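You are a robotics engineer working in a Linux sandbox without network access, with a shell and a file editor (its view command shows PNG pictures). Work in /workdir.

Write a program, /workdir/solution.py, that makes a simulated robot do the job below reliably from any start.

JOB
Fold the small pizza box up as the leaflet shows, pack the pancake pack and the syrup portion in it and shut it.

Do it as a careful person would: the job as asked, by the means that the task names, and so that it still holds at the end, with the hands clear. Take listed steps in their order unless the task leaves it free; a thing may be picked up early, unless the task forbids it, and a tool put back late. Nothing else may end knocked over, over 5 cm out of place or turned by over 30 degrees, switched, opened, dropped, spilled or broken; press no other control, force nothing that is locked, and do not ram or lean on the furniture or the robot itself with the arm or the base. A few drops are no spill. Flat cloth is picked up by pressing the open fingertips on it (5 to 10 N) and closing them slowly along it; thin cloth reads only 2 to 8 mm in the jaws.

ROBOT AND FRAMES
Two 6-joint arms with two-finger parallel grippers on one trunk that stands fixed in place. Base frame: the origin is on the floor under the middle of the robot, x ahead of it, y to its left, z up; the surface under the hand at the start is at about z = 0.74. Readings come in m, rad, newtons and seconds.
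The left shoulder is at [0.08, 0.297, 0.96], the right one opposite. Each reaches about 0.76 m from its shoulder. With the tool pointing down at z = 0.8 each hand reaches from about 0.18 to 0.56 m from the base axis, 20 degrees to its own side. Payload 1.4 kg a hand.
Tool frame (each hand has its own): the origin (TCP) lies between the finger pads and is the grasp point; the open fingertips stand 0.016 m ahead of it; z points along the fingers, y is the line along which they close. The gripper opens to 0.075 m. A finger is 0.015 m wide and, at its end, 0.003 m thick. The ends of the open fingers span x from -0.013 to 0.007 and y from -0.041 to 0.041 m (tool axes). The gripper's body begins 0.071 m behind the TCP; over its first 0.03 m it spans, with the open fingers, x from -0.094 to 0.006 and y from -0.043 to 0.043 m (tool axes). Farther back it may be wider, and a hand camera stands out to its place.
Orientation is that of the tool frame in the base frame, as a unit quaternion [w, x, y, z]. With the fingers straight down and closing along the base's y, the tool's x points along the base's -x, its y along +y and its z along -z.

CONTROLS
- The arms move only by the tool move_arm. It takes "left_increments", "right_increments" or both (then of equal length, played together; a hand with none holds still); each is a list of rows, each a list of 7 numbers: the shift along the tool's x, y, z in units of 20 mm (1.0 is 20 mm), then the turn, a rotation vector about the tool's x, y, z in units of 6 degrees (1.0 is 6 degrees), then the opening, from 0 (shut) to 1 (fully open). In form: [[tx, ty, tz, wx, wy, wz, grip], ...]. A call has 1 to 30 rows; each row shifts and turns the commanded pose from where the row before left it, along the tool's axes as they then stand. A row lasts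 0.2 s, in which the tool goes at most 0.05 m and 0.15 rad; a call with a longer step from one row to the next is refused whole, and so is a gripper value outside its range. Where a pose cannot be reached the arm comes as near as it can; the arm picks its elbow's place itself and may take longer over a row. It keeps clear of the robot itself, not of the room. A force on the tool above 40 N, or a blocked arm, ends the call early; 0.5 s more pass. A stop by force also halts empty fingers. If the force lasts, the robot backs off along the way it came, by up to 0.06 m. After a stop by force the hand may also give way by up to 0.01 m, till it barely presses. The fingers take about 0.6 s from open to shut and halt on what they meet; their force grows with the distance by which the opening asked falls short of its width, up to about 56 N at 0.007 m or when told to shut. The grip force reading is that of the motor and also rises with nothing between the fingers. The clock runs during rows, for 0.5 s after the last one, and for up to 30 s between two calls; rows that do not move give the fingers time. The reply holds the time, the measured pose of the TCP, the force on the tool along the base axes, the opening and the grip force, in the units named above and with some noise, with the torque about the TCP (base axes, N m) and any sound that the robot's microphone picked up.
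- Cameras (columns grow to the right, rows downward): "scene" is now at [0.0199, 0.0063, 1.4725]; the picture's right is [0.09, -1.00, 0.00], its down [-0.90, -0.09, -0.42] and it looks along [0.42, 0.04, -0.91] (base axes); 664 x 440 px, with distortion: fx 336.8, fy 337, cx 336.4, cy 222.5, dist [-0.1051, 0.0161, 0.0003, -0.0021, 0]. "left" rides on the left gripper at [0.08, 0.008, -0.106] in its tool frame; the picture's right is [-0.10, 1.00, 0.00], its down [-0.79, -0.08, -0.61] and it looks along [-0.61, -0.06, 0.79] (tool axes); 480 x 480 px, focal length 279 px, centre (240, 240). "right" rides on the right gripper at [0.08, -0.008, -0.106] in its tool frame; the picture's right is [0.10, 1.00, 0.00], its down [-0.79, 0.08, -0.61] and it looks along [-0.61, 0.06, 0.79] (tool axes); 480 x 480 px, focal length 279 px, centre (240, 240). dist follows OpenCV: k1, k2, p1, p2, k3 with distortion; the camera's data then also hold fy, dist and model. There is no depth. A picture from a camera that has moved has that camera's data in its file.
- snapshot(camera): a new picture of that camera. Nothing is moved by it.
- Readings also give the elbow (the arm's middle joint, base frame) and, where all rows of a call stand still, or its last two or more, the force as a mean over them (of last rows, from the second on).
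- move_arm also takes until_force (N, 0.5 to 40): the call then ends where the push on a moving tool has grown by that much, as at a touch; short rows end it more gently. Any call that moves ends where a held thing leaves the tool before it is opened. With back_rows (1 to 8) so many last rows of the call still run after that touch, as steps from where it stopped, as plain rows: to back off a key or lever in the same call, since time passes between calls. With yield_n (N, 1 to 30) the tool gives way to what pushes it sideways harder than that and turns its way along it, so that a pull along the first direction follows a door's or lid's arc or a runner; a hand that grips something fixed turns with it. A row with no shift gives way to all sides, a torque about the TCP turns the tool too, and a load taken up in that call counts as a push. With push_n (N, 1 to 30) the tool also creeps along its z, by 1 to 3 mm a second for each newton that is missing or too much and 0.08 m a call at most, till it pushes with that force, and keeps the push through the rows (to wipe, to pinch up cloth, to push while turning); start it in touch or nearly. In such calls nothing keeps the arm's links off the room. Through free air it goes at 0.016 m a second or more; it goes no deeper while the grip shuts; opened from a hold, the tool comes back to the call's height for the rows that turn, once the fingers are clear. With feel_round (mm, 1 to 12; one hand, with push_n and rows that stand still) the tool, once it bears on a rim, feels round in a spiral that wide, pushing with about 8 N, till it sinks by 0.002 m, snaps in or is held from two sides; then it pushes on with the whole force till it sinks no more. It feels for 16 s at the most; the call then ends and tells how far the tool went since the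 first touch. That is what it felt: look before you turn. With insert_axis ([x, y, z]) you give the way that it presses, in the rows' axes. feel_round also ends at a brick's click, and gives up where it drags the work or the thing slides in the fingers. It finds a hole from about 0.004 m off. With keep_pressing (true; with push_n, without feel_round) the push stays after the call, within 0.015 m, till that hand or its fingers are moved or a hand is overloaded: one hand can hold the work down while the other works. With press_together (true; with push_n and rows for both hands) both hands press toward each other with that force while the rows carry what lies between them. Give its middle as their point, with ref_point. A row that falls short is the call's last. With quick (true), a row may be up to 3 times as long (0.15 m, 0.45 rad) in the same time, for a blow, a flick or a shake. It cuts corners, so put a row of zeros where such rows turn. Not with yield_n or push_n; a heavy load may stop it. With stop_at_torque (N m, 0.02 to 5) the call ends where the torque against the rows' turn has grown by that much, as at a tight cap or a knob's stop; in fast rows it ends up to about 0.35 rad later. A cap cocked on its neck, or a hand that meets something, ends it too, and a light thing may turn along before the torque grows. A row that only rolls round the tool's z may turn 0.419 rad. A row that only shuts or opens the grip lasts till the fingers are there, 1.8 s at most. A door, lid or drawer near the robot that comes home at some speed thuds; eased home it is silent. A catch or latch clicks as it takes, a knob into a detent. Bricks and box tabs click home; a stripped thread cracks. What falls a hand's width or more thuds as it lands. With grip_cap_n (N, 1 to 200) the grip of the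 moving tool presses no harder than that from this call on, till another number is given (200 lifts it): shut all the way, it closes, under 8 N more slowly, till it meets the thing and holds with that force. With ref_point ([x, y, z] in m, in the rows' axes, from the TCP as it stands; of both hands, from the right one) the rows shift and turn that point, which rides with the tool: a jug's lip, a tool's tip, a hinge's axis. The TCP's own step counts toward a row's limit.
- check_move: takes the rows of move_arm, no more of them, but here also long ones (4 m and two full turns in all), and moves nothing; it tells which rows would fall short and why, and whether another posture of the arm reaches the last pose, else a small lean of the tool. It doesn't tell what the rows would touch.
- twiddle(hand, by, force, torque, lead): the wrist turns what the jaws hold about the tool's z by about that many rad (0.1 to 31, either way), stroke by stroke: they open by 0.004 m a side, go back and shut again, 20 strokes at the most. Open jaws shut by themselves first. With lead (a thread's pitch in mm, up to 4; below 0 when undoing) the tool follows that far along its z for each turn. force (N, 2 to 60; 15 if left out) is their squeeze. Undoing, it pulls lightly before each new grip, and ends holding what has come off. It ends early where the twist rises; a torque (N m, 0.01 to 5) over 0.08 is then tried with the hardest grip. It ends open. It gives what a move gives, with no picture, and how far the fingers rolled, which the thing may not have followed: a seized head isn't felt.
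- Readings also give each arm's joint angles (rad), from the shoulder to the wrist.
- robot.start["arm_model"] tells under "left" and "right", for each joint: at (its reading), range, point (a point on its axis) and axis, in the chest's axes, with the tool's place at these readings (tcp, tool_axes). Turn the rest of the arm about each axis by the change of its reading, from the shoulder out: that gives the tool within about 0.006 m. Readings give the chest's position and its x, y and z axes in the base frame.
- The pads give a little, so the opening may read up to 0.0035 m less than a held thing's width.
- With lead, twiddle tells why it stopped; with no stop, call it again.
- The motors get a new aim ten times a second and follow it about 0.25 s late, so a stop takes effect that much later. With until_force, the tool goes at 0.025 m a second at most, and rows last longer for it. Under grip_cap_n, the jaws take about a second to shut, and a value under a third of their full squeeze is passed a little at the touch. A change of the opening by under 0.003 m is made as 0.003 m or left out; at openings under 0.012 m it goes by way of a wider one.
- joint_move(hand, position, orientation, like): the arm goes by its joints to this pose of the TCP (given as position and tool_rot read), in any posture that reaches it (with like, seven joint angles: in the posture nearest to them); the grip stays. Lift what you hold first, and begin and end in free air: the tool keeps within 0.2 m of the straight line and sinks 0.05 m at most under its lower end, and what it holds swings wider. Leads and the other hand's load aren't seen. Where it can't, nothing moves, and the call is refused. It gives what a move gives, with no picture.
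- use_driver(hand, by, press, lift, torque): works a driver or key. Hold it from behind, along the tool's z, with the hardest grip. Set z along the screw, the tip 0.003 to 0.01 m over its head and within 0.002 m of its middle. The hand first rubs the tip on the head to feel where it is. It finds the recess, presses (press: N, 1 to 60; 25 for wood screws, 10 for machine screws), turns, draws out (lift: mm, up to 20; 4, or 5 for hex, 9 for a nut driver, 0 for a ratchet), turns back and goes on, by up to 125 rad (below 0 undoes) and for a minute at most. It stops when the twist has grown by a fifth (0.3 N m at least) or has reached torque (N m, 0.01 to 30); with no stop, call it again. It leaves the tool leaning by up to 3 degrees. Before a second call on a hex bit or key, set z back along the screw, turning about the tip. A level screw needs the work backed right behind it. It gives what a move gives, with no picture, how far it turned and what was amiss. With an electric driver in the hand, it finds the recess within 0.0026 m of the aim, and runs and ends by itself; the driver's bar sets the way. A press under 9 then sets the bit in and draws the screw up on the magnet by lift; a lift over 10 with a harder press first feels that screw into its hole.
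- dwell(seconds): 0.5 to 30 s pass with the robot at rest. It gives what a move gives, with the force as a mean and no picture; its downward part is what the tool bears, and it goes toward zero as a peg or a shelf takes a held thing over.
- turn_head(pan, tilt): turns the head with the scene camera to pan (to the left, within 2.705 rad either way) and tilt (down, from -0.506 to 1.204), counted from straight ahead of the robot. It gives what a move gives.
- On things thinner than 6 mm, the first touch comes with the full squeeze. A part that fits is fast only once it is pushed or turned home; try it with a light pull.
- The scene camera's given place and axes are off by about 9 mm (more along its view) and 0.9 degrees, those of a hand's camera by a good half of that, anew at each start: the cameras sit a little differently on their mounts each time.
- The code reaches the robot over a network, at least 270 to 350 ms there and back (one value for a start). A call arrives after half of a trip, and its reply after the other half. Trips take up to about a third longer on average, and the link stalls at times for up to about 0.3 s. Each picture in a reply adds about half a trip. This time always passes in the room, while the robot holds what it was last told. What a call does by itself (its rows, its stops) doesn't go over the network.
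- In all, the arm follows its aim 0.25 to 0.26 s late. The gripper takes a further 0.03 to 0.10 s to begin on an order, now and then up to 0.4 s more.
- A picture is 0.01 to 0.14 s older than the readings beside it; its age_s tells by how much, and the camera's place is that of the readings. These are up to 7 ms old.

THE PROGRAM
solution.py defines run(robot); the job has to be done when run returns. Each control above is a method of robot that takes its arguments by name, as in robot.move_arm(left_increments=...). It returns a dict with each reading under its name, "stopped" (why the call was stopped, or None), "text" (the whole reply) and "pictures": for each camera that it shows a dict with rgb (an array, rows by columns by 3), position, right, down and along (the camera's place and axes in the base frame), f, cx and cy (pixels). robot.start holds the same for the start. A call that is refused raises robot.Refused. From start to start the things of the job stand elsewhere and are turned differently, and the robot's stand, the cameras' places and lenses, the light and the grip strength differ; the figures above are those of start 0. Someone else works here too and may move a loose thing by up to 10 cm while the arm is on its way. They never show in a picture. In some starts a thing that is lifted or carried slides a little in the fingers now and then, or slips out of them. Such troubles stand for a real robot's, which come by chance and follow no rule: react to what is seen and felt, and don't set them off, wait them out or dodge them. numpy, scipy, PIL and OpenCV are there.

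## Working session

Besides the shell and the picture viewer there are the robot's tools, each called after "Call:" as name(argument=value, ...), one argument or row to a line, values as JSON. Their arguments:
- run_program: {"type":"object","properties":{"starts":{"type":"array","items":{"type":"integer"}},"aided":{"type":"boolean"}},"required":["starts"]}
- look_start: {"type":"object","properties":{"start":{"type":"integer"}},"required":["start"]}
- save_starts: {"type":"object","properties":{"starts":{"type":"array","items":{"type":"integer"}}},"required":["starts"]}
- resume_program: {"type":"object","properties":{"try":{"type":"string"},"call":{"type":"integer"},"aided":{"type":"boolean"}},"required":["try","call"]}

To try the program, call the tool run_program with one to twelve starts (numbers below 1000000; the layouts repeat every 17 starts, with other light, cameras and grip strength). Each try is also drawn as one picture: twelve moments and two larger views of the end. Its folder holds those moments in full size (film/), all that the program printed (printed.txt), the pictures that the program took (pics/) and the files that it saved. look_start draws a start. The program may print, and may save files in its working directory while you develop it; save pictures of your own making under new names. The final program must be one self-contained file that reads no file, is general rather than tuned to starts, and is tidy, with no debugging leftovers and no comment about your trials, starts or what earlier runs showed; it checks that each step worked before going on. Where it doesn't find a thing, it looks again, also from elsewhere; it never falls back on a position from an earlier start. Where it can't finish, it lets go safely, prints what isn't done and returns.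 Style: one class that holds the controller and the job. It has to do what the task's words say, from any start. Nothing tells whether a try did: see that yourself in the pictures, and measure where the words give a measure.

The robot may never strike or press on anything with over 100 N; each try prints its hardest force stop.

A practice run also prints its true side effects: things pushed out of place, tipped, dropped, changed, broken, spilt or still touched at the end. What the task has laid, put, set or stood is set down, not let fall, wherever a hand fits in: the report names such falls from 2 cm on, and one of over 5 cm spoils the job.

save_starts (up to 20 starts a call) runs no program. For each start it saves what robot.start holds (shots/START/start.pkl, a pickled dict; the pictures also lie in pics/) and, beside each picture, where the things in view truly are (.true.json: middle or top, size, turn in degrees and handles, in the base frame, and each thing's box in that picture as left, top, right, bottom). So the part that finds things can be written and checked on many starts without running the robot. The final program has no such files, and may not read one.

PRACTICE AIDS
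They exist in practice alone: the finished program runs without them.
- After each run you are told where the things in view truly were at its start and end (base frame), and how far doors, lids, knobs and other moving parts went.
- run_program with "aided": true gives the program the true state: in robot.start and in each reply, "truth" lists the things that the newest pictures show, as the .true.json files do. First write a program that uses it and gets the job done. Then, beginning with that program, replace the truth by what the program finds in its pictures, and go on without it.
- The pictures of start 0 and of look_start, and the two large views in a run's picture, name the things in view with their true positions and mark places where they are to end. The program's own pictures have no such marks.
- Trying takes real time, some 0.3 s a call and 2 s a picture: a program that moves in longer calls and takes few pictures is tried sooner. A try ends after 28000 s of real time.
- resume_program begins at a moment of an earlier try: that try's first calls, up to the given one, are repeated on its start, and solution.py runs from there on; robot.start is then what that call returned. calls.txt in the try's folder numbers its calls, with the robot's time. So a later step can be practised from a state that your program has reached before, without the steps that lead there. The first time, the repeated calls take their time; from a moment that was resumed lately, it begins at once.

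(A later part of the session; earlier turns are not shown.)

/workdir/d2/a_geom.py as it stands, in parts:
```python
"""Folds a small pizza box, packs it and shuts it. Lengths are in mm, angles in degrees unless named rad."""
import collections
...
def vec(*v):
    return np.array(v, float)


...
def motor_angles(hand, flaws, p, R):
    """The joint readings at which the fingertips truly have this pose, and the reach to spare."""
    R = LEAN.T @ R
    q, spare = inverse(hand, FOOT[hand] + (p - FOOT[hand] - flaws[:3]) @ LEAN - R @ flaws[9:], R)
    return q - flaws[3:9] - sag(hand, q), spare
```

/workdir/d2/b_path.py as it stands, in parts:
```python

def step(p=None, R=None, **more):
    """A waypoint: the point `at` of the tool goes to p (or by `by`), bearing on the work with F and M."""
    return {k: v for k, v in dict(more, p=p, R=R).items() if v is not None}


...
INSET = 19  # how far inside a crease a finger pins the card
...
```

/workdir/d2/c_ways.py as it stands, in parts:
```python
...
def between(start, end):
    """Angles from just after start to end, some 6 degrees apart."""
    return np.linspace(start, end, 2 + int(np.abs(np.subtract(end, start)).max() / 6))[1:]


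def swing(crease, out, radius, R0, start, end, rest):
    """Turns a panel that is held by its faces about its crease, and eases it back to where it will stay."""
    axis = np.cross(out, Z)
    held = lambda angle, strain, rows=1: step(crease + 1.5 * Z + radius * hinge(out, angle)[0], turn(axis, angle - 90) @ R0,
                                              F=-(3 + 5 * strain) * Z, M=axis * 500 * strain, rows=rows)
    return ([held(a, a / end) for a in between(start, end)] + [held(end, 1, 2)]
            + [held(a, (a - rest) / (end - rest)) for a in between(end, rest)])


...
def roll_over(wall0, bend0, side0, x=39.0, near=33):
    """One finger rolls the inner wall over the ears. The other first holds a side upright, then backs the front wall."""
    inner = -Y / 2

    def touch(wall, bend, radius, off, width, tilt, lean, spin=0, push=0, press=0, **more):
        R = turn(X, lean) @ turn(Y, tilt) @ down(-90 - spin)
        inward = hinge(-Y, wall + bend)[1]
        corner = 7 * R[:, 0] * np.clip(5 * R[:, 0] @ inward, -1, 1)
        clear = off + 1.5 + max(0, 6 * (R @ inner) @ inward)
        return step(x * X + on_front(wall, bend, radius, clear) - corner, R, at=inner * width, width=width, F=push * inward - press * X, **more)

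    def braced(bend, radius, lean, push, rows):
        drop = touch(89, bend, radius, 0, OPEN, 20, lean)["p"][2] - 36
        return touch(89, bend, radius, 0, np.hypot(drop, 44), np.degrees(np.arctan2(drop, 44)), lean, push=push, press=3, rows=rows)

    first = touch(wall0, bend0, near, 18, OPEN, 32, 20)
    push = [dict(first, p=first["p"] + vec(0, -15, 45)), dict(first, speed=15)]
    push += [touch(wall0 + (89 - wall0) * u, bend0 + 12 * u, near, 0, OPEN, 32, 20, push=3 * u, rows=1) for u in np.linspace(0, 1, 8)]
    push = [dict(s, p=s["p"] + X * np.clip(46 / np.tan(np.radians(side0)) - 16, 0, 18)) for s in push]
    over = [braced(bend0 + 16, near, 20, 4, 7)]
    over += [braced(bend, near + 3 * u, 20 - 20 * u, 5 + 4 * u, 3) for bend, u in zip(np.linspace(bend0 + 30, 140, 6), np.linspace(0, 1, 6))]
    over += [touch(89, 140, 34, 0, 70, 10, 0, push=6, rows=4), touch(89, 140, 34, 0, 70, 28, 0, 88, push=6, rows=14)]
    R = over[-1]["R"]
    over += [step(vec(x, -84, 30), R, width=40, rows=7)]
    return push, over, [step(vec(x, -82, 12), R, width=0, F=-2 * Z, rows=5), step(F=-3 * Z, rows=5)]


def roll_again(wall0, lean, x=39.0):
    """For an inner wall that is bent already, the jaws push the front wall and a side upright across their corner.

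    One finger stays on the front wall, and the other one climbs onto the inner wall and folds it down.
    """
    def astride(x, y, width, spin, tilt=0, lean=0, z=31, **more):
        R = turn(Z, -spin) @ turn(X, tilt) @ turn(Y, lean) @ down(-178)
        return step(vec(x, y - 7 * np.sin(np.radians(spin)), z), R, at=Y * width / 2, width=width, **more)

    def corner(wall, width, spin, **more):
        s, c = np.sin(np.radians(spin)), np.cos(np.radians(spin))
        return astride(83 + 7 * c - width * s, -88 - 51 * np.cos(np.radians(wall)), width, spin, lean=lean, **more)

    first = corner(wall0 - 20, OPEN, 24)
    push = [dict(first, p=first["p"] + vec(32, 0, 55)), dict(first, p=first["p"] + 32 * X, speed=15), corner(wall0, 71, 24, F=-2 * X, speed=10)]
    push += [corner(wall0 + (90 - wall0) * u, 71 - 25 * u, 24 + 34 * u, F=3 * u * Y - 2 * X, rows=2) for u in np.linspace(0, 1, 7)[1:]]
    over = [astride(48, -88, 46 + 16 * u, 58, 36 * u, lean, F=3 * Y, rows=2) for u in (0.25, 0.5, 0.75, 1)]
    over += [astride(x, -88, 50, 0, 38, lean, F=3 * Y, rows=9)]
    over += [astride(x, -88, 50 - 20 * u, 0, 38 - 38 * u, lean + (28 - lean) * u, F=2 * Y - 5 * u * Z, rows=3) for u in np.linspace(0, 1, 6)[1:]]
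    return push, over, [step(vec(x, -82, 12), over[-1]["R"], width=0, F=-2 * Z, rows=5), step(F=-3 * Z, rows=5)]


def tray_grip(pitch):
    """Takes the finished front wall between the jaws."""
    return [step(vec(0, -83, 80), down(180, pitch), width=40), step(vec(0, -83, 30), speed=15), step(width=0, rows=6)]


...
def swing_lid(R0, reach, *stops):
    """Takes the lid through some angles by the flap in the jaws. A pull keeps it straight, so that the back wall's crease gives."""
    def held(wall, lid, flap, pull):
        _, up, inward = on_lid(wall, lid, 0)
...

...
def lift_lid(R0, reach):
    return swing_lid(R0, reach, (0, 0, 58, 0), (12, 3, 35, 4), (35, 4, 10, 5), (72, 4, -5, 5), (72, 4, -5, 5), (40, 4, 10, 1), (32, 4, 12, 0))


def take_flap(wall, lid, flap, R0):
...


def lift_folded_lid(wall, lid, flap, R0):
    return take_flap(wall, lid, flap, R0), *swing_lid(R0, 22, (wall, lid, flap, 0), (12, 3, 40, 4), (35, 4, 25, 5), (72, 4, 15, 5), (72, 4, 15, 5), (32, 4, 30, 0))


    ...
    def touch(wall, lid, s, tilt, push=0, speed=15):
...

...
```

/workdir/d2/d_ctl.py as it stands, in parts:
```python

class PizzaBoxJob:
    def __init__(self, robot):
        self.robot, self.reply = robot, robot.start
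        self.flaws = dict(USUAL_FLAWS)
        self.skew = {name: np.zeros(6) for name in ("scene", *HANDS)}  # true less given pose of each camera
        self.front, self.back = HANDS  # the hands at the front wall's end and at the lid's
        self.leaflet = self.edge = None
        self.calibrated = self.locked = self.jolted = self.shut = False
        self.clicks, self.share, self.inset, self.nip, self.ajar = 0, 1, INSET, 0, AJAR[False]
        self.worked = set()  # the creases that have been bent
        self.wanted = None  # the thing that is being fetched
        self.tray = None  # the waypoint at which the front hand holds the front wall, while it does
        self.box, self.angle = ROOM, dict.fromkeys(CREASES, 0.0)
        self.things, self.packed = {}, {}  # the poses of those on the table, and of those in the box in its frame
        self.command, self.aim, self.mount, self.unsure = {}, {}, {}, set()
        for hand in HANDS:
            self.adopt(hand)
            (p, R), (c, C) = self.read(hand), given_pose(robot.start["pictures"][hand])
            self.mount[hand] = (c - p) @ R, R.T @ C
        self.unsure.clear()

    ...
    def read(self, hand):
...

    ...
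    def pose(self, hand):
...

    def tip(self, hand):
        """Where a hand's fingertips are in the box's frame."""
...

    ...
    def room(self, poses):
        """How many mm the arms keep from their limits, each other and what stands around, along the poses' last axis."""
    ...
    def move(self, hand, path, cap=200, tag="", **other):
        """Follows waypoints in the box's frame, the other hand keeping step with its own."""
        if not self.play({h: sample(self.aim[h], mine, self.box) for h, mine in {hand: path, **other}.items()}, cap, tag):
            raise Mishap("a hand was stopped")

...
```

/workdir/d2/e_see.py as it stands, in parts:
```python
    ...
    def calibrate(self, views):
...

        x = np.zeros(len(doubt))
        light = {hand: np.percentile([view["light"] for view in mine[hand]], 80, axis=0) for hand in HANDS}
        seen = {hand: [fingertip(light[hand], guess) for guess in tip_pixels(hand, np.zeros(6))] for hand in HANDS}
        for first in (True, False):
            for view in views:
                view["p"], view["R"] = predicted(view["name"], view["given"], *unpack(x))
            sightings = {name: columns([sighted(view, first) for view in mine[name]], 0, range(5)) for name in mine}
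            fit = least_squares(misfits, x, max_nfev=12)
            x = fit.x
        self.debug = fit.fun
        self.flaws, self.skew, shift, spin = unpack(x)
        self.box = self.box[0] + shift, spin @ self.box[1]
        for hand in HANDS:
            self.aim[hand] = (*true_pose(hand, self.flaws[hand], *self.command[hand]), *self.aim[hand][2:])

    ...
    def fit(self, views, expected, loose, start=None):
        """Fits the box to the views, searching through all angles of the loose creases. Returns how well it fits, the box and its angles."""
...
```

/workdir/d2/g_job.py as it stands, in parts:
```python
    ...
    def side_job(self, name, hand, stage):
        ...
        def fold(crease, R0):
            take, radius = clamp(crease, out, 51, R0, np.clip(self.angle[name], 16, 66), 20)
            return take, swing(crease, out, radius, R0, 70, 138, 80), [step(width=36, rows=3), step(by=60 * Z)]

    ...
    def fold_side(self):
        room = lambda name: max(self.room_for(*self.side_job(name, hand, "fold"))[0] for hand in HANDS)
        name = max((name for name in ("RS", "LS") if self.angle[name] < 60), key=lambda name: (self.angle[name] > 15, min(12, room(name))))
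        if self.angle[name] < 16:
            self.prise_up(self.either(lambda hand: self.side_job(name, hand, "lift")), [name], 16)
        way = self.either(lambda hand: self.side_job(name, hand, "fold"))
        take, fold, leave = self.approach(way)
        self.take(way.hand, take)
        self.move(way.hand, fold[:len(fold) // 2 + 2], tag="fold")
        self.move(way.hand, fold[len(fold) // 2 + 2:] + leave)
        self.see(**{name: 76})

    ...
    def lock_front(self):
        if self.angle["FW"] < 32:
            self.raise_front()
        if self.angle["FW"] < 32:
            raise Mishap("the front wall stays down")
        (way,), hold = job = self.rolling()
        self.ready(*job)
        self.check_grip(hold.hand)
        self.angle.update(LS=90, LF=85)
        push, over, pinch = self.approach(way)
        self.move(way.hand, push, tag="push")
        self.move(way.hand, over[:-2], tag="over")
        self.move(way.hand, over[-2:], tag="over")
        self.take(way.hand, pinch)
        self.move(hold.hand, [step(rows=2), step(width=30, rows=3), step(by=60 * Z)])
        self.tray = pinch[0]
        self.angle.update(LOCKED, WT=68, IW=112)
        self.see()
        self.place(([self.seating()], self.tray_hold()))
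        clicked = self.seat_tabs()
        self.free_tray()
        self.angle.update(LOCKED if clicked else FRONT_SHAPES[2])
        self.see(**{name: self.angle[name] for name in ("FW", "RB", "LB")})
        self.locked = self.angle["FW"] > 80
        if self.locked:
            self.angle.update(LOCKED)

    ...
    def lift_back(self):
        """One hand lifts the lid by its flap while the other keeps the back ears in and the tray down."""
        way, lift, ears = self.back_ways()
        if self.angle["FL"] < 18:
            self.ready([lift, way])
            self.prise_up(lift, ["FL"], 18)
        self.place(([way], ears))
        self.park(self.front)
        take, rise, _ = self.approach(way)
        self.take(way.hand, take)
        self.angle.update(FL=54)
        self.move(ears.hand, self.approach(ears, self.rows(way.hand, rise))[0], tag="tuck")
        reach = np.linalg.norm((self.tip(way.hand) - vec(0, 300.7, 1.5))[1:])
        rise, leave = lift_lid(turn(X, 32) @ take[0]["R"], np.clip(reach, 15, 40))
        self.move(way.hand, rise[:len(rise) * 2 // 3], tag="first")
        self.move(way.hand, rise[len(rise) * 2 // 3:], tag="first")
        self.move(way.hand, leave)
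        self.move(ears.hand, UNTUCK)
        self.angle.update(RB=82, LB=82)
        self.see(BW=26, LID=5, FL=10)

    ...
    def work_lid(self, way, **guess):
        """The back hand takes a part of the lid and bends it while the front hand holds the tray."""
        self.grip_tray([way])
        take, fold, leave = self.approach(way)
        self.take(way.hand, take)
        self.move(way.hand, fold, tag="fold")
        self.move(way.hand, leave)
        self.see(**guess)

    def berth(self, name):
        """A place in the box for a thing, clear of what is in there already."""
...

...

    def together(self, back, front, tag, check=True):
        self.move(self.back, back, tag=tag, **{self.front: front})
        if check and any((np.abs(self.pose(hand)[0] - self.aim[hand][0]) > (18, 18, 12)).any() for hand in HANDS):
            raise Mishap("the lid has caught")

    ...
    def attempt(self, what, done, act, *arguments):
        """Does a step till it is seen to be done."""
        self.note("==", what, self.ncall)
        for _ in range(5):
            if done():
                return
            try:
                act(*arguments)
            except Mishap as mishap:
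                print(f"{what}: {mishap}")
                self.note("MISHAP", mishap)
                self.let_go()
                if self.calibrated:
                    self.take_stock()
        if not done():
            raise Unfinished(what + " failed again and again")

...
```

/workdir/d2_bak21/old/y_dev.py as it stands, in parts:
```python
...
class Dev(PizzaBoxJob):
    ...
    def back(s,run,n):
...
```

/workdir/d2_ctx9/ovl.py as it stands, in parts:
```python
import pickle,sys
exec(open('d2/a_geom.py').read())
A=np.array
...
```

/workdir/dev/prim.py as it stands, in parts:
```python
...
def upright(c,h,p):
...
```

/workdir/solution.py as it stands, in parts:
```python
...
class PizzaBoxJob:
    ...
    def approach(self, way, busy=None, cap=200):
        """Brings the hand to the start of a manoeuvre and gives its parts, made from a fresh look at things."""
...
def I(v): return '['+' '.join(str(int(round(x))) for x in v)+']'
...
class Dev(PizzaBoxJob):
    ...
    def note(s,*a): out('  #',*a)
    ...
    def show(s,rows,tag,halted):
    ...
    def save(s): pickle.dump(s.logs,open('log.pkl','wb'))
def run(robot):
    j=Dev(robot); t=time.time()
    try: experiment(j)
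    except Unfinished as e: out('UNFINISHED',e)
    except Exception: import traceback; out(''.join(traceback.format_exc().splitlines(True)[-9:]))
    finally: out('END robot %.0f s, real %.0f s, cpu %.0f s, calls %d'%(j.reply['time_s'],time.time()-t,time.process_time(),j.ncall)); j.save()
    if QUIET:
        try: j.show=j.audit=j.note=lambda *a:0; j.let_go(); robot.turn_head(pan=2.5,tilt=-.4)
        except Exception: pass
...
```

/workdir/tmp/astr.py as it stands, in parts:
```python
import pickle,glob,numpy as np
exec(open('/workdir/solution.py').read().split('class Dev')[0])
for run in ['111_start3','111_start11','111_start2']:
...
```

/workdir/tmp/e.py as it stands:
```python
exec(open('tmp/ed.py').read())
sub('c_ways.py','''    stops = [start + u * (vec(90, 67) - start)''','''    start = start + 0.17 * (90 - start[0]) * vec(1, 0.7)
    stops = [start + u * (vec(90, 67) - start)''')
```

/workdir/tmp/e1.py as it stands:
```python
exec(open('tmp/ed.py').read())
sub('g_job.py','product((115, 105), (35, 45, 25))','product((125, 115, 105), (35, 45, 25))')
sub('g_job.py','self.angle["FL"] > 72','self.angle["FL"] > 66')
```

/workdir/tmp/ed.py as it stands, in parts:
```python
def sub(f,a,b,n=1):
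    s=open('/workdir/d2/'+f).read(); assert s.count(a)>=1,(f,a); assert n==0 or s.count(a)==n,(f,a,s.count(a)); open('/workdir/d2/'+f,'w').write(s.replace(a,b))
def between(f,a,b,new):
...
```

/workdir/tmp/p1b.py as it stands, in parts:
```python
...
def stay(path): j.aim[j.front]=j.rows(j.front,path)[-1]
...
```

```bash
cd /workdir; for s in 52 66 54 59 62; do echo "--- $s"; grep -n -B7 -A5 MISHAP runs/139_start$s/out.txt | cut -c1-330; done; ls runs/139_start52; head -5 runs/139_start52/calls.txt | cut -c1-300
```

```text
--- 52
15-drag[66] l[-92 -11 34] e[-3 -1 2] F[0 0 -1] w2/53 | box[295 -18] y-163 LS75  
16-slide[67] l[-88 -10 33] e[1 0 2] F[2 -3 -5] w2/53 | box[350 -94] y-155 LS75  
17-  tight {'l reach': -8, 'l joints': 2}
18-   see[71] box[350 -93] y-154 LS72 sh0.82 
19-  # route 3 12
20-  tight {'l reach': -8, 'l joints': 2}
21-travel[72] l[105 -5 42] e[-7 -5 -4] F[-1 2 0] w74/0 | box[350 -93] y-154 LS72  stopped in row 12 (left hand): the arm was blocked; the commanded pose
22:  # MISHAP the way is blocked
23-   see[76] box[350 -93] y-154 LS72 sh0.99 
24-   see[80] box[350 -93] y-154 LS72 sh1.00 
25-plant[85] l[98 -2 -2] e[0 -2 -3] F[-6 0 -18] w63/10 | box[348 -95] y-154 LS72  
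26-roll12[86] l[94 -1 7] e[-5 -1 -5] F[-6 0 -18] w59/8 | box[350 -94] y-154 RS23 LS72  
27-roll[87] l[101 1 42] e[1 1 -4] F[0 3 0] w75/0 | box[349 -95] y-154 RS6 LS72  
--- 66
12-slide[58] r[-3 31 3] e[-3 1 0] F[3 -1 -6] w60/0 | box[297 81] y-175   
13-  # choose -2
14-plant[66] l[-94 34 -1] e[3 -1 -2] F[6 -1 -19] w67/10 | box[301 81] y-175   
15-  tight {'l strain': 4}
16-roll12[67] l[-89 34 8] e[10 -1 -4] F[5 -2 -22] w65/8 r[0 -3 -1] | box[300 81] y-175 LS26  
17-  tight {'l strain': -2}
18-roll[68] l[-97 35 22] e[3 0 -24] F[0 0 -1] w40/0 r[0 47 0] | box[295 80] y-175 LS18  stopped in row 12 (left hand): the force on the tool passed its limit 
19:  # MISHAP a hand was stopped
20-   see[71] box[293 79] y-175 LS18 sh0.93 ERR LS-18 d[-4 0] y-0.8
21-   see[75] box[293 79] y-175 LS18 sh0.89 ERR LS-18 d[-4 0] y-0.9
22-  # choose -3
23-   see[78] box[293 79] y-175 LS18 sh0.86 ERR LS-18
24-plant[79] l[-94 34 -1] e[4 -1 -2] F[4 0 -19] w64/9 | box[297 79] y-175 LS18  
--
40-   see[109] box[365 125] y-160 LS72 sh0.98 
41-plant[113] l[101 34 2] e[4 -1 1] F[-4 0 -22] w66/10 | box[363 124] y-160 LS72  
42-roll12[114] l[96 34 13] e[-3 -1 0] F[-6 1 -18] w65/8 | box[363 124] y-160 RS26 LS72  
43-roll[115] l[101 35 43] e[1 0 -2] F[-1 1 1] w75/0 | box[370 126] y-160 RS18 LS72  
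44-   see[117] box[370 126] y-160 RS18 LS72 sh0.97 
45-take[122] l[99 60 31] e[4 -2 -7] F[0 0 -1] w6/21 | box[377 131] y-159 RS50 LS71  
46-fold[123] l[59 61 37] e[6 -1 10] F[1 -1 0] w2/58 r[0 14 1] | box[370 127] y-159 RS124 LS71  stopped in row 12 (left hand): the force on the tool passed its limit 
47:  # MISHAP a hand was stopped
48-   see[126] box[391 138] y-158 RS64 LS71 sh0.98 ERR  MOVED23
49-   see[130] box[391 138] y-158 RS64 LS71 sh0.95 ERR RS+5
50-  # == folding the front ears in 130
51-  # place -4 -> 20 cost 2 [ 2 -3  0]
52-drag[137] r[84 8 36] e[-5 -2 5] F[0 0 0] w2/58 | box[394 141] y-158 t1 z0.744 RS74 LS71  
--- 54
142-   see[401] box[520 206] y175 RS89 LS89 RF90 LF90 RB87 LB85 FW90 WT89 IW91 BW33 RW69 LW70 FL51 sh0.97 
143-  # == packing the pancake pack 401
144-  # place -420 -> 19 cost 3 [-6 -3 -1]
145-slide[403] l[7 -76 28] e[3 3 -2] F[1 3 -7] w9/23 | box[399 128] y169 RS89 LS89 RF90 LF90 RB87 LB85 FW90 WT89 IW91 BW27 RW69 LW70 FL51  
146-  # found pan [-13 -332 0] sT0.72 sB0.17 lT0.71 lB0.17 err4
147-take[413] l[-6 -333 5] e[2 2 -1] F[0 0 0] w52/3 | box[399 128] y169 RS89 LS89 RF90 LF90 RB87 LB85 FW89 WT88 IW91 BW27 RW69 LW70 FL51  
148-carry[414] l[-6 -332 89] e[2 2 -2] F[2 1 1] w24/0 | box[399 128] y169 RS89 LS89 RF90 LF90 RB87 LB85 FW89 WT88 IW91 BW27 RW69 LW70 FL51  stopped in row 6 (left hand): the held thing left the tool; the comman
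149:  # MISHAP a hand was stopped
150-   see[418] box[399 128] y169 RS89 LS89 RF90 LF90 RB87 LB85 FW89 WT88 IW91 BW27 RW69 LW70 FL51 sh0.97 
151-  # found pan [-11 -327 0] sT0.72 sB0.17 lT0.71 lB0.16 err3
152-take[424] l[-7 -329 5] e[0 1 -1] F[0 -1 0] w52/6 | box[399 128] y169 RS89 LS89 RF90 LF90 RB87 LB85 FW89 WT88 IW91 BW27 RW69 LW70 FL51  
153-carry[425] l[-7 -328 84] e[1 1 -7] F[0 0 2] w52/6 | box[399 128] y169 RS89 LS89 RF90 LF90 RB87 LB85 FW89 WT88 IW91 BW27 RW69 LW70 FL51  
154-   see[428] box[399 128] y169 RS89 LS89 RF90 LF90 RB87 LB85 FW89 WT88 IW91 BW27 RW69 LW70 FL51 sh0.96 ERR  pan349
--- 59
123-take[342] r[-2 296 108] e[-2 -1 -1] F[-1 0 0] w2/60 | box[414 65] y168 RS89 LS89 RF90 LF90 RB86 LB86 FW90 WT80 IW100 BW28 RW66 LW70 FL-4  
124-fold[344] r[-3 283 105] e[-3 -1 0] F[3 1 0] w2/59 | box[414 66] y168 RS89 LS89 RF90 LF90 RB86 LB86 FW90 WT80 IW100 BW28 RW66 LW70 FL70  
125-   see[348] box[414 66] y168 RS89 LS89 RF90 LF90 RB86 LB86 FW90 WT80 IW100 BW28 RW66 LW70 FL58 sh1.00 
126-  # == packing the pancake pack 348
127-  # found pan [-6 -211 0] sT0.72 sB0.14 err2
128-take[356] l[-6 -211 7] e[0 -1 1] F[0 -1 -1] w53/7 | box[414 66] y168 RS89 LS89 RF90 LF90 RB86 LB86 FW90 WT79 IW100 BW23 RW66 LW70 FL58  
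129-carry[357] l[-5 -209 90] e[1 2 -1] F[2 0 0] w23/0 | box[414 66] y168 RS89 LS89 RF90 LF90 RB86 LB86 FW90 WT79 IW100 BW23 RW66 LW70 FL58  stopped in row 6 (left hand): the held thing left the tool; the comman
130:  # MISHAP a hand was stopped
131-   see[360] box[414 66] y168 RS89 LS89 RF90 LF90 RB86 LB86 FW90 WT79 IW100 BW23 RW66 LW70 FL58 sh0.99 ERR RW+5
132-   see[361] box[414 66] y168 RS89 LS89 RF90 LF90 RB86 LB86 FW90 WT79 IW100 BW23 RW66 LW70 FL58 sh0.99 ERR RW+5
133-  # found pan [-2 -210 0] sT0.70 sB0.14 err2
134-take[365] l[2 -209 6] e[0 0 0] F[1 0 -1] w53/7 | box[414 66] y168 RS89 LS89 RF90 LF90 RB86 LB86 FW90 WT79 IW100 BW23 RW66 LW70 FL58  
135-carry[366] l[1 -208 86] e[-1 1 -5] F[3 0 1] w53/7 | box[414 66] y168 RS89 LS89 RF90 LF90 RB86 LB86 FW90 WT79 IW100 BW23 RW66 LW70 FL58  
--- 62
164-   see[398] box[379 -82] y12 LS89 RS89 LF90 RF90 LB84 RB88 FW90 WT81 IW100 BW26 LW64 RW66 FL62 sh0.98 ERR RB-5
165-rise[401] l[-63 33 171] e[-2 -2 0] F[3 1 0] w75/0 | box[380 -82] y12 LS89 RS89 LF90 RF90 LB90 RB88 FW90 WT81 IW100 BW88 LID20 LW64 RW66 FL62  
166-   see[405] box[381 -89] y12 LS89 RS89 LF90 RF90 LB89 RB88 FW90 WT80 IW99 BW87 LID20 LW64 RW66 FL62 sh1.00 
167-near[410] r[69 40 173] e[1 1 2] F[-1 0 0] w75/1 | box[381 -89] y12 LS89 RS89 LF90 RF90 LB89 RB89 FW90 WT80 IW99 BW87 LID20 LW64 RW66 FL62  
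168-wings[411] l[-43 34 170] e[-9 0 0] F[5 -1 0] w75/1 r[53 37 173] e[-1 -4 0] F[-4 0 0] w51/2 | box[380 -104] y3 LS89 RS89 LF90 RF90 LB89 RB90 FW90 WT80 IW99 BW90 LID22 LW65 RW113 FL62  
169-wings[412] l[-36 -23 131] e[-3 -2 9] F[6 0 -3] w75/0 r[51 -25 130] e[-3 -8 2] F[-2 -1 0] w51/0 | box[378 -126] y-4 LS89 RS89 LF90 RF90 LB89 RB90 FW90 WT80 IW99 BW90 LID42 LW64 RW124 FL62  
170-wings[413] l[-35 -45 108] e[-2 -8 18] F[3 -2 -6] w75/0 r[3 -1 -1] r[41 -35 113] e[-13 -1 17] F[-3 0 -5] w51/2 r[0 -4 -1] | box[371 -143] y-18 LS88 RS89 LF90 RF90 LB89 RB90 FW90 WT80 IW99 BW90 LID42 LW61 RW128 FL62  
171:  # MISHAP the lid has caught
172-   see[418] box[354 -191] y-38 LS89 RS89 LF90 RF90 LB89 RB89 FW90 WT80 IW99 BW85 LID31 LW59 RW74 FL62 sh0.92 ERR RW-8 MOVED106
173-   see[422] box[353 -191] y-38 LS89 RS89 LF90 RF90 LB85 RB88 FW90 WT80 IW99 BW41 LID20 LW59 RW74 FL62 sh0.93 ERR FL-9
174-   see[424] box[353 -191] y-38 LS89 RS89 LF90 RF90 LB85 RB88 FW90 WT80 IW99 BW41 LID20 LW59 RW74 FL62 sh0.96 ERR FL-6
175-  # inbox pan [31 14 0] sT0.25 sB0.75 rT0.25 rB0.18 err3
176-   see[426] box[353 -191] y-38 LS89 RS89 LF90 RF90 LB85 RB88 FW90 WT80 IW99 BW41 LID20 LW59 RW74 FL62 sh0.95 ERR FL-7
calls.txt
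film
film.png
log.pkl
out.txt
pics
printed.txt
solution.py
1 3.6 s move_arm
2 6.8 s move_arm
3 8.3 s turn_head
4 8.7 s snapshot
5 15.2 s move_arm
```

```bash
cd /workdir; cat > tmp/tidy1.py <<'EOF'
exec(open('/workdir/tmp/ed.py').read())
import re
# --- natural parts instead of index splits
sub('c_ways.py','''    """Turns a panel that is held by its faces about its crease, and eases it back to where it will stay."""''',
 '''    """Turns a panel that is held by its faces about its crease, and then eases it back to where it will stay."""''')
sub('c_ways.py','''    return ([held(a, a / end) for a in between(start, end)] + [held(end, 1, 2)]
            + [held(a, (a - rest) / (end - rest)) for a in between(end, rest)])''',
'''    bend = [held(a, a / end) for a in between(start, end)] + [held(end, 1, 2)]
    return bend, [held(a, (a - rest) / (end - rest)) for a in between(end, rest)]''')
sub('g_job.py','''            return take, swing(crease, out, radius, R0, 70, 138, 80), [step(width=36, rows=3), step(by=60 * Z)]''',
'''            bend, ease = swing(crease, out, radius, R0, 70, 138, 80)
            return take, bend, ease + [step(width=36, rows=3), step(by=60 * Z)]''')
sub('g_job.py','''        self.move(way.hand, fold[:len(fold) // 2 + 2], tag="fold")
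        self.move(way.hand, fold[len(fold) // 2 + 2:] + leave)
''','''        self.move(way.hand, fold, tag="fold")
        self.move(way.hand, leave)
''')
sub('c_ways.py','''    over += [touch(89, 140, 34, 0, 70, 10, 0, push=6, rows=4), touch(89, 140, 34, 0, 70, 28, 0, 88, push=6, rows=14)]
    R = over[-1]["R"]
    over += [step(vec(x, -84, 30), R, width=40, rows=7)]
    return push, over, [step(vec(x, -82, 12), R, width=0, F=-2 * Z, rows=5), step(F=-3 * Z, rows=5)]
''','''    over += [touch(89, 140, 34, 0, 70, 10, 0, push=6, rows=4)]
    square = touch(89, 140, 34, 0, 70, 28, 0, 88, push=6, rows=14)
    return push, over, [square, step(vec(x, -84, 30), square["R"], width=40, rows=7)], pinch_front(x, square["R"])
''')
sub('c_ways.py','''    over += [astride(x, -88, 50 - 20 * u, 0, 38 - 38 * u, lean + (28 - lean) * u, F=2 * Y - 5 * u * Z, rows=3) for u in np.linspace(0, 1, 6)[1:]]
    return push, over, [step(vec(x, -82, 12), over[-1]["R"], width=0, F=-2 * Z, rows=5), step(F=-3 * Z, rows=5)]
''','''    over += [astride(x, -88, 50 - 20 * u, 0, 38 - 38 * u, lean + (28 - lean) * u, F=2 * Y - 5 * u * Z, rows=3) for u in np.linspace(0, 1, 6)[1:]]
    return push, over[:-2], over[-2:], pinch_front(x, over[-1]["R"])


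def pinch_front(x, R):
    """The jaws slide down and squeeze the inner wall against the front wall."""
    return [step(vec(x, -82, 12), R, width=0, F=-2 * Z, rows=5), step(F=-3 * Z, rows=5)]
''')
sub('g_job.py','''        push, over, pinch = self.approach(way)
        self.move(way.hand, push, tag="push")
        self.move(way.hand, over[:-2], tag="over")
        self.move(way.hand, over[-2:], tag="over")
''','''        *roll, pinch = self.approach(way)
        for part in roll:
            self.move(way.hand, part, tag="over")
''')
sub('g_job.py','''        self.move(way.hand, rise[:len(rise) * 2 // 3], tag="first")
        self.move(way.hand, rise[len(rise) * 2 // 3:], tag="first")
''','''        self.move(way.hand, rise, tag="first")
''')
sub('c_ways.py','''    return swing_lid(R0, reach, (0, 0, 58, 0), (12, 3, 35, 4), (35, 4, 10, 5), (72, 4, -5, 5), (72, 4, -5, 5), (40, 4, 10, 1), (32, 4, 12, 0))''',
'''    """Bends the back wall's crease by lifting the flat lid, dwells at the top and comes back to where it will stay."""
    up, top = [(0, 0, 58, 0), (12, 3, 35, 4), (35, 4, 10, 5)], [(72, 4, -5, 5)] * 6
    return swing_lid(R0, reach, *up, *top, (40, 4, 10, 1), (32, 4, 12, 0))''')
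sub('c_ways.py','''    return take_flap(wall, lid, flap, R0), *swing_lid(R0, 22, (wall, lid, flap, 0), (12, 3, 40, 4), (35, 4, 25, 5), (72, 4, 15, 5), (72, 4, 15, 5), (32, 4, 30, 0))''',
'''    """The same for a lid whose wings and flap are folded already."""
    up, top = [(wall, lid, flap, 0), (12, 3, 40, 4), (35, 4, 25, 5)], [(72, 4, 15, 5)] * 2
    return take_flap(wall, lid, flap, R0), *swing_lid(R0, 22, *up, *top, (32, 4, 30, 0))''')
sub('c_ways.py','"""The same for a lid whose wings and flap are folded already."""','"""Lifts a lid whose wings and flap are folded already."""')
sub('g_job.py','print(f"{what}: {mishap}")','print(f"While {what}: {mishap}.")')
sub('a_geom.py','''"""Folds a small pizza box, packs it and shuts it. Lengths are in mm, angles in degrees unless named rad."""''',
'''"""Folds a small pizza box as its leaflet shows, packs a pancake pack and a syrup portion in it and shuts it.

The box is a model of hinged panels, fitted to the cameras' pictures before and after each manoeuvre. The arms are first
calibrated on the flat blank. Their joints are soft, so a force is set by commanding them beyond the pose. Where a hand
lacks room for a manoeuvre, the box is slid over the table first.

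Lengths are in mm, forces in N, and angles in degrees unless named rad. A crease stands at 0 in the flat blank and at
about 90 in the shut box. It has the name of the panel that hangs on it:
    RS, LS          the right and the left side
    RF, LF, RB, LB  their front and back ears
    FW, WT, IW      the front wall, its top and the inner wall
    BW, LID         the back wall and the lid
    RW, LW, FL      the lid's wings and its flap
"""''')
sub('a_geom.py','''    return q - flaws[3:9] - sag(hand, q), spare
''','''    return q - flaws[3:9] - sag(hand, q), spare

''')
sub('b_path.py','''def step(p=None''','''# ---- Waypoints and rows
def step(p=None''')
sub('d_ctl.py','''class PizzaBoxJob:
''','''
class PizzaBoxJob:
    """The arms' controller, the perception of the box and the steps of the job."""

''')
DOC={
'a_geom.py':dict(guard="The centres of the spheres by which the robot keeps clear of itself.",
  sag="How far the joints give under the hand's weight."),
'b_path.py':dict(mirroring="What to scale a tool's axes by in a frame: a mirrored one turns their y over."),
'c_vision.py':dict(pick="The values of a map at some pixels.", lineage="The creases between a panel and the floor.",
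  slabs="The panels as solids in the room."),
'c_ways.py':dict(take_flap="Takes the flap by its tip.", near_cradle="Joins the far hand behind the lid, with a finger beside the near wing."),
'd_ctl.py':dict(read="The pose of a hand's fingertips as the motors tell it.", laden="Whether a hand holds the thing that is being fetched.",
  travel="Takes a hand through free air to a waypoint.", park="Takes hands out of the way and out of the head camera's picture."),
'e_see.py':dict(look="A new view, with the robot's own parts masked out.", review=None),
'g_job.py':dict(slope="How steeply a panel stands that hangs on these creases.",
  side_job="The work of lifting or of folding a side.",
  fold_side="Prises a side up, takes it by its faces and folds it well past upright, since it springs back.",
  ear="The way to twist an ear in.",
  fold_ears="One hand folds the two ears at an end of the box while the other one holds the box.",
  front_ways="The ways to raise the front wall, to prise its edge up beforehand, and to hold the box meanwhile.",
  raise_front="Bends the front wall's creases by the inner wall.",
  rolling="The work of rolling the inner wall over the ears, and the hold that keeps the far side upright.",
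  seating="The way to press on the front wall's top.",
  lock_front="Rolls the inner wall over the front ears and seats its tabs in the floor.",
  back_ways="The ways to lift the lid, to prise its flap up beforehand, and to keep the back ears in meanwhile.",
  wing="The way to twist a wing of the lid in.",
  fetching="The way for a hand to bring a thing from the table to its berth.",
  putting="The last part of fetching a thing, which alone depends on where the box stands.",
  pack="Sets a thing down in the box. If that fails while it is in the jaws, it goes back to where it lay.",
  closing_ways="The ways to steer the far wing, the near wing and the flap in, and to back the box meanwhile.",
  together="Moves both hands, and checks that the lid has let them get there.",
  lower_lid="Lowers the lid between both hands, each keeping a wing pushed in.",
  shut_lid="Steers the flap in behind the front wall while the other hand keeps the box from sliding off.",
  review="Looks at the box without trusting the angle of any crease that can move.",
  steps="For each step its name, the test that it is done, and what does it.")}
for f,d in DOC.items():
    s=open('/workdir/d2/'+f).read()
    for name,doc in d.items():
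        if not doc: continue
        m=list(re.finditer(r'^(|    )def %s\(.*\):\n'%name,s,re.M)); assert len(m)==1,(f,name,len(m)); m=m[0]
        assert not s[m.end():].lstrip().startswith('"""'),name
        s=s[:m.end()]+m[1]+'    """'+doc+'"""\n'+s[m.end():]
    open('/workdir/d2/'+f,'w').write(s)
EOF
python3 tmp/tidy1.py
cat > d2/zfinal.py <<'EOF'
"""Builds the final file from the dev parts."""
import ast,glob,io,re,sys,tokenize
LIMIT=120
s=''.join(open(f).read() for f in sorted(glob.glob('/workdir/d2/[a-g]_*.py')))
def rep(a,b,n=1):
    global s
    assert s.count(a)==n,(a,s.count(a)); s=s.replace(a,b)
s=re.sub(r'^ *self\.(note|audit|show)\(.*\n','',s,flags=re.M)
rep('        self.debug = fit.fun\n','')
rep('''            fit = least_squares(misfits, x, max_nfev=12)
            x = fit.x
''','''            x = least_squares(misfits, x, max_nfev=12).x
''')
rep('self.clicks, self.share, self.inset, self.nip, self.ajar = 0, 1, INSET','self.clicks, self.inset, self.nip, self.ajar = 0, INSET')
s=s.replace('self.share','share')
s=re.sub(r', tag=("\w*"|tag)','',s)
rep('self.box) for h, mine in {hand: path, **other}.items()}, cap, tag)','self.box) for h, mine in {hand: path, **other}.items()}, cap)')
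rep('back, front, tag, check=True','back, front, check=True')
s=re.sub(r', "(travel|slide|take|plant|roll12|roll|leave|carry|wings|shut)"(\)|, i\))',r'\2',s)
s+='''

def run(robot):
    PizzaBoxJob(robot).run()
'''
for word in ('tag','note(','audit','ncall','debug','show(','open(','I('):
    assert not re.search(r'(?<![a-zA-Z])'+re.escape(word)+(r'\b' if word[-1]!='(' else ''),s),word
def breaks(src):
    """line -> list of (depth, rank, column, indent)"""
    out,stack,prev={}, [],None; fs=0
    for t in tokenize.generate_tokens(io.StringIO(src).readline):
        name=tokenize.tok_name[t.type]
        fs+=(name=='FSTRING_START')-(name=='FSTRING_END')
        if name in('NL','NEWLINE','INDENT','DEDENT','COMMENT'): continue
        if stack and prev and not fs and prev.end[0]==t.start[0]:
            rank=None
            if t.string in('for','if','else') and name=='NAME': rank=0
            elif t.string in('or','and') and name=='NAME': rank=1
            elif prev.string==',' and t.string not in(')',']','}') and not stack[-1][1]: rank=1
            elif t.string in('+','|','&','-') and prev.end[1]<t.start[1] and prev.string not in(',',':','(','['): rank=2
            if rank is not None: out.setdefault(t.start[0],[]).append((len(stack),rank,t.start[1],stack[-1][0]))
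        if stack and name=='NAME' and t.string in('for','lambda'): stack[-1][1]=True
        if stack and (t.string=='in' or t.string==':'): stack[-1][1]=False
        if name=='OP' and t.string in'([{' : stack.append([t.end[1],False])
        if name=='OP' and t.string in')]}': stack.pop()
        prev=t
    return out
tree=ast.dump(ast.parse(s))
for _ in range(4):
    lines,cand=s.split('\n'),breaks(s)
    for i,l in enumerate(lines):
        if len(l)>LIMIT and '  # ' not in l:
            ok=[(d*3+r*1.2+6*(ind+len(l)-c>LIMIT)+abs(max(c,ind+len(l)-c)-90)/25,c,ind) for d,r,c,ind in cand.get(i+1,[]) if c<=LIMIT+1 and c-ind>8 and ind<80]
            if ok:
                _,c,ind=min(ok); lines[i]=l[:c].rstrip()+'\n'+' '*ind+l[c:]
    s='\n'.join(lines)
assert ast.dump(ast.parse(s))==tree
open(sys.argv[1] if len(sys.argv)>1 else '/workdir/solution.py','w').write(s)
for i,l in enumerate(s.split('\n')):
    if len(l)>LIMIT: print(i+1,len(l),l)
print(s.count('\n'),'lines')
EOF
python3 d2/zfinal.py tmp/final.py
```

```text
79 132                         (3, -11, 27, -37, 19), (3, -11, -27, -37, 19)], float)  # as the robot sees it when it keeps clear of itself
85 122 FINGERS = np.array([(0, 1, -6, 7), (-6, 4, -28, 11), (-14, 8, -52, 16), (-42, 16, -84, 12)], float)  # from the jaw's face
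184 122     """Rows (fingertip place, axes, wrench, opening) in the room for waypoints in a frame, which may be a mirrored one."""
236 131 NIPS = (13, 20), (13, 24), (21, 20)  # the squeeze and the press with which an edge is prised up, one after the other till it rises
237 134 # The angles of the back wall and the lid at which the wings are pushed in: for a stiff lid, and for one that has been lowered before.
400 126 LEAST, MOST = dict(LID=-20, FL=-20, IW=-20), dict(IW=115, LID=91)  # how far creases are bent at rest, where not from -3 to 95
539 135         J, gap, trust, change, scale = np.concatenate(rows), np.concatenate(gaps), np.concatenate(trust), 0 * moved, max(0.6, span / 5)
724 126     """The point `reach` along the inner wall and `off` its outer face, for the front wall's angle and the bend at its top."""
752 121     """One finger rolls the inner wall over the ears. The other first holds a side upright, then backs the front wall."""
839 132     """Takes the lid through some angles by the flap in the jaws. A pull keeps it straight, so that the back wall's crease gives."""
903 127     """One finger stands behind the lid at s while the other one pushes a wing in. It is the far hand that bears on the lid."""
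914 132     """Keeps a wing pushed in while the lid comes down between the sides, and lets go of it. The far hand takes the lid on lower."""
927 133     """Raises the lid from behind, a stiff one a little too far so as to tame its spring, with a finger ready beside the far wing."""
964 128     """One finger reaches under the flap and lifts the lid. The other one keeps it from flying up, and then gives way slowly."""
1039 121         """How many mm the arms keep from their limits, each other and what stands around, along the poses' last axis."""
1251 126         """Finds the flat blank with the arms out of the way. If its lid lies to the left, the job is done in mirror image."""
1292 121         """Finds the arms' flaws and the cameras' skew that explain where the views show the blank and the fingertips."""
1351 136         """The score and the pose of a thing to pack in a view. It is warmer than the table, and both redder and paler than the card."""
1392 141         """Fits the box to the views, searching through all angles of the loose creases. Returns how well it fits, the box and its angles."""
1411 126         """Fits the box where it is expected. Failing that, seeks it all round, in the other shapes that it may have taken."""
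1440 124         """Looks at the box and the things. The creases named have just been worked, and may stand near the angles given."""
1464 123         `busy` holds the rows that the other hand goes through meanwhile; the hand itself then counts as at its path's end.
1524 132         """How far the card keeps from the leaflet, the robot and the space over the things, and its floor from the table's edge."""
1564 136                                             + 1)).all(1) & (frames[:, 0, 0] < max(-0.68, axes[0, 0] + 0.01)) | (np.abs(grid) < 2).all(1)
1796 135         """The back hand presses on the pinched wall's top while the jaws drag the tabs over their slots, and ease to let them sink."""
2088 128         """Steers the wings and the flap in, and presses on the lid's edge till the fingertips meet the front wall beside it."""
2210 lines
```

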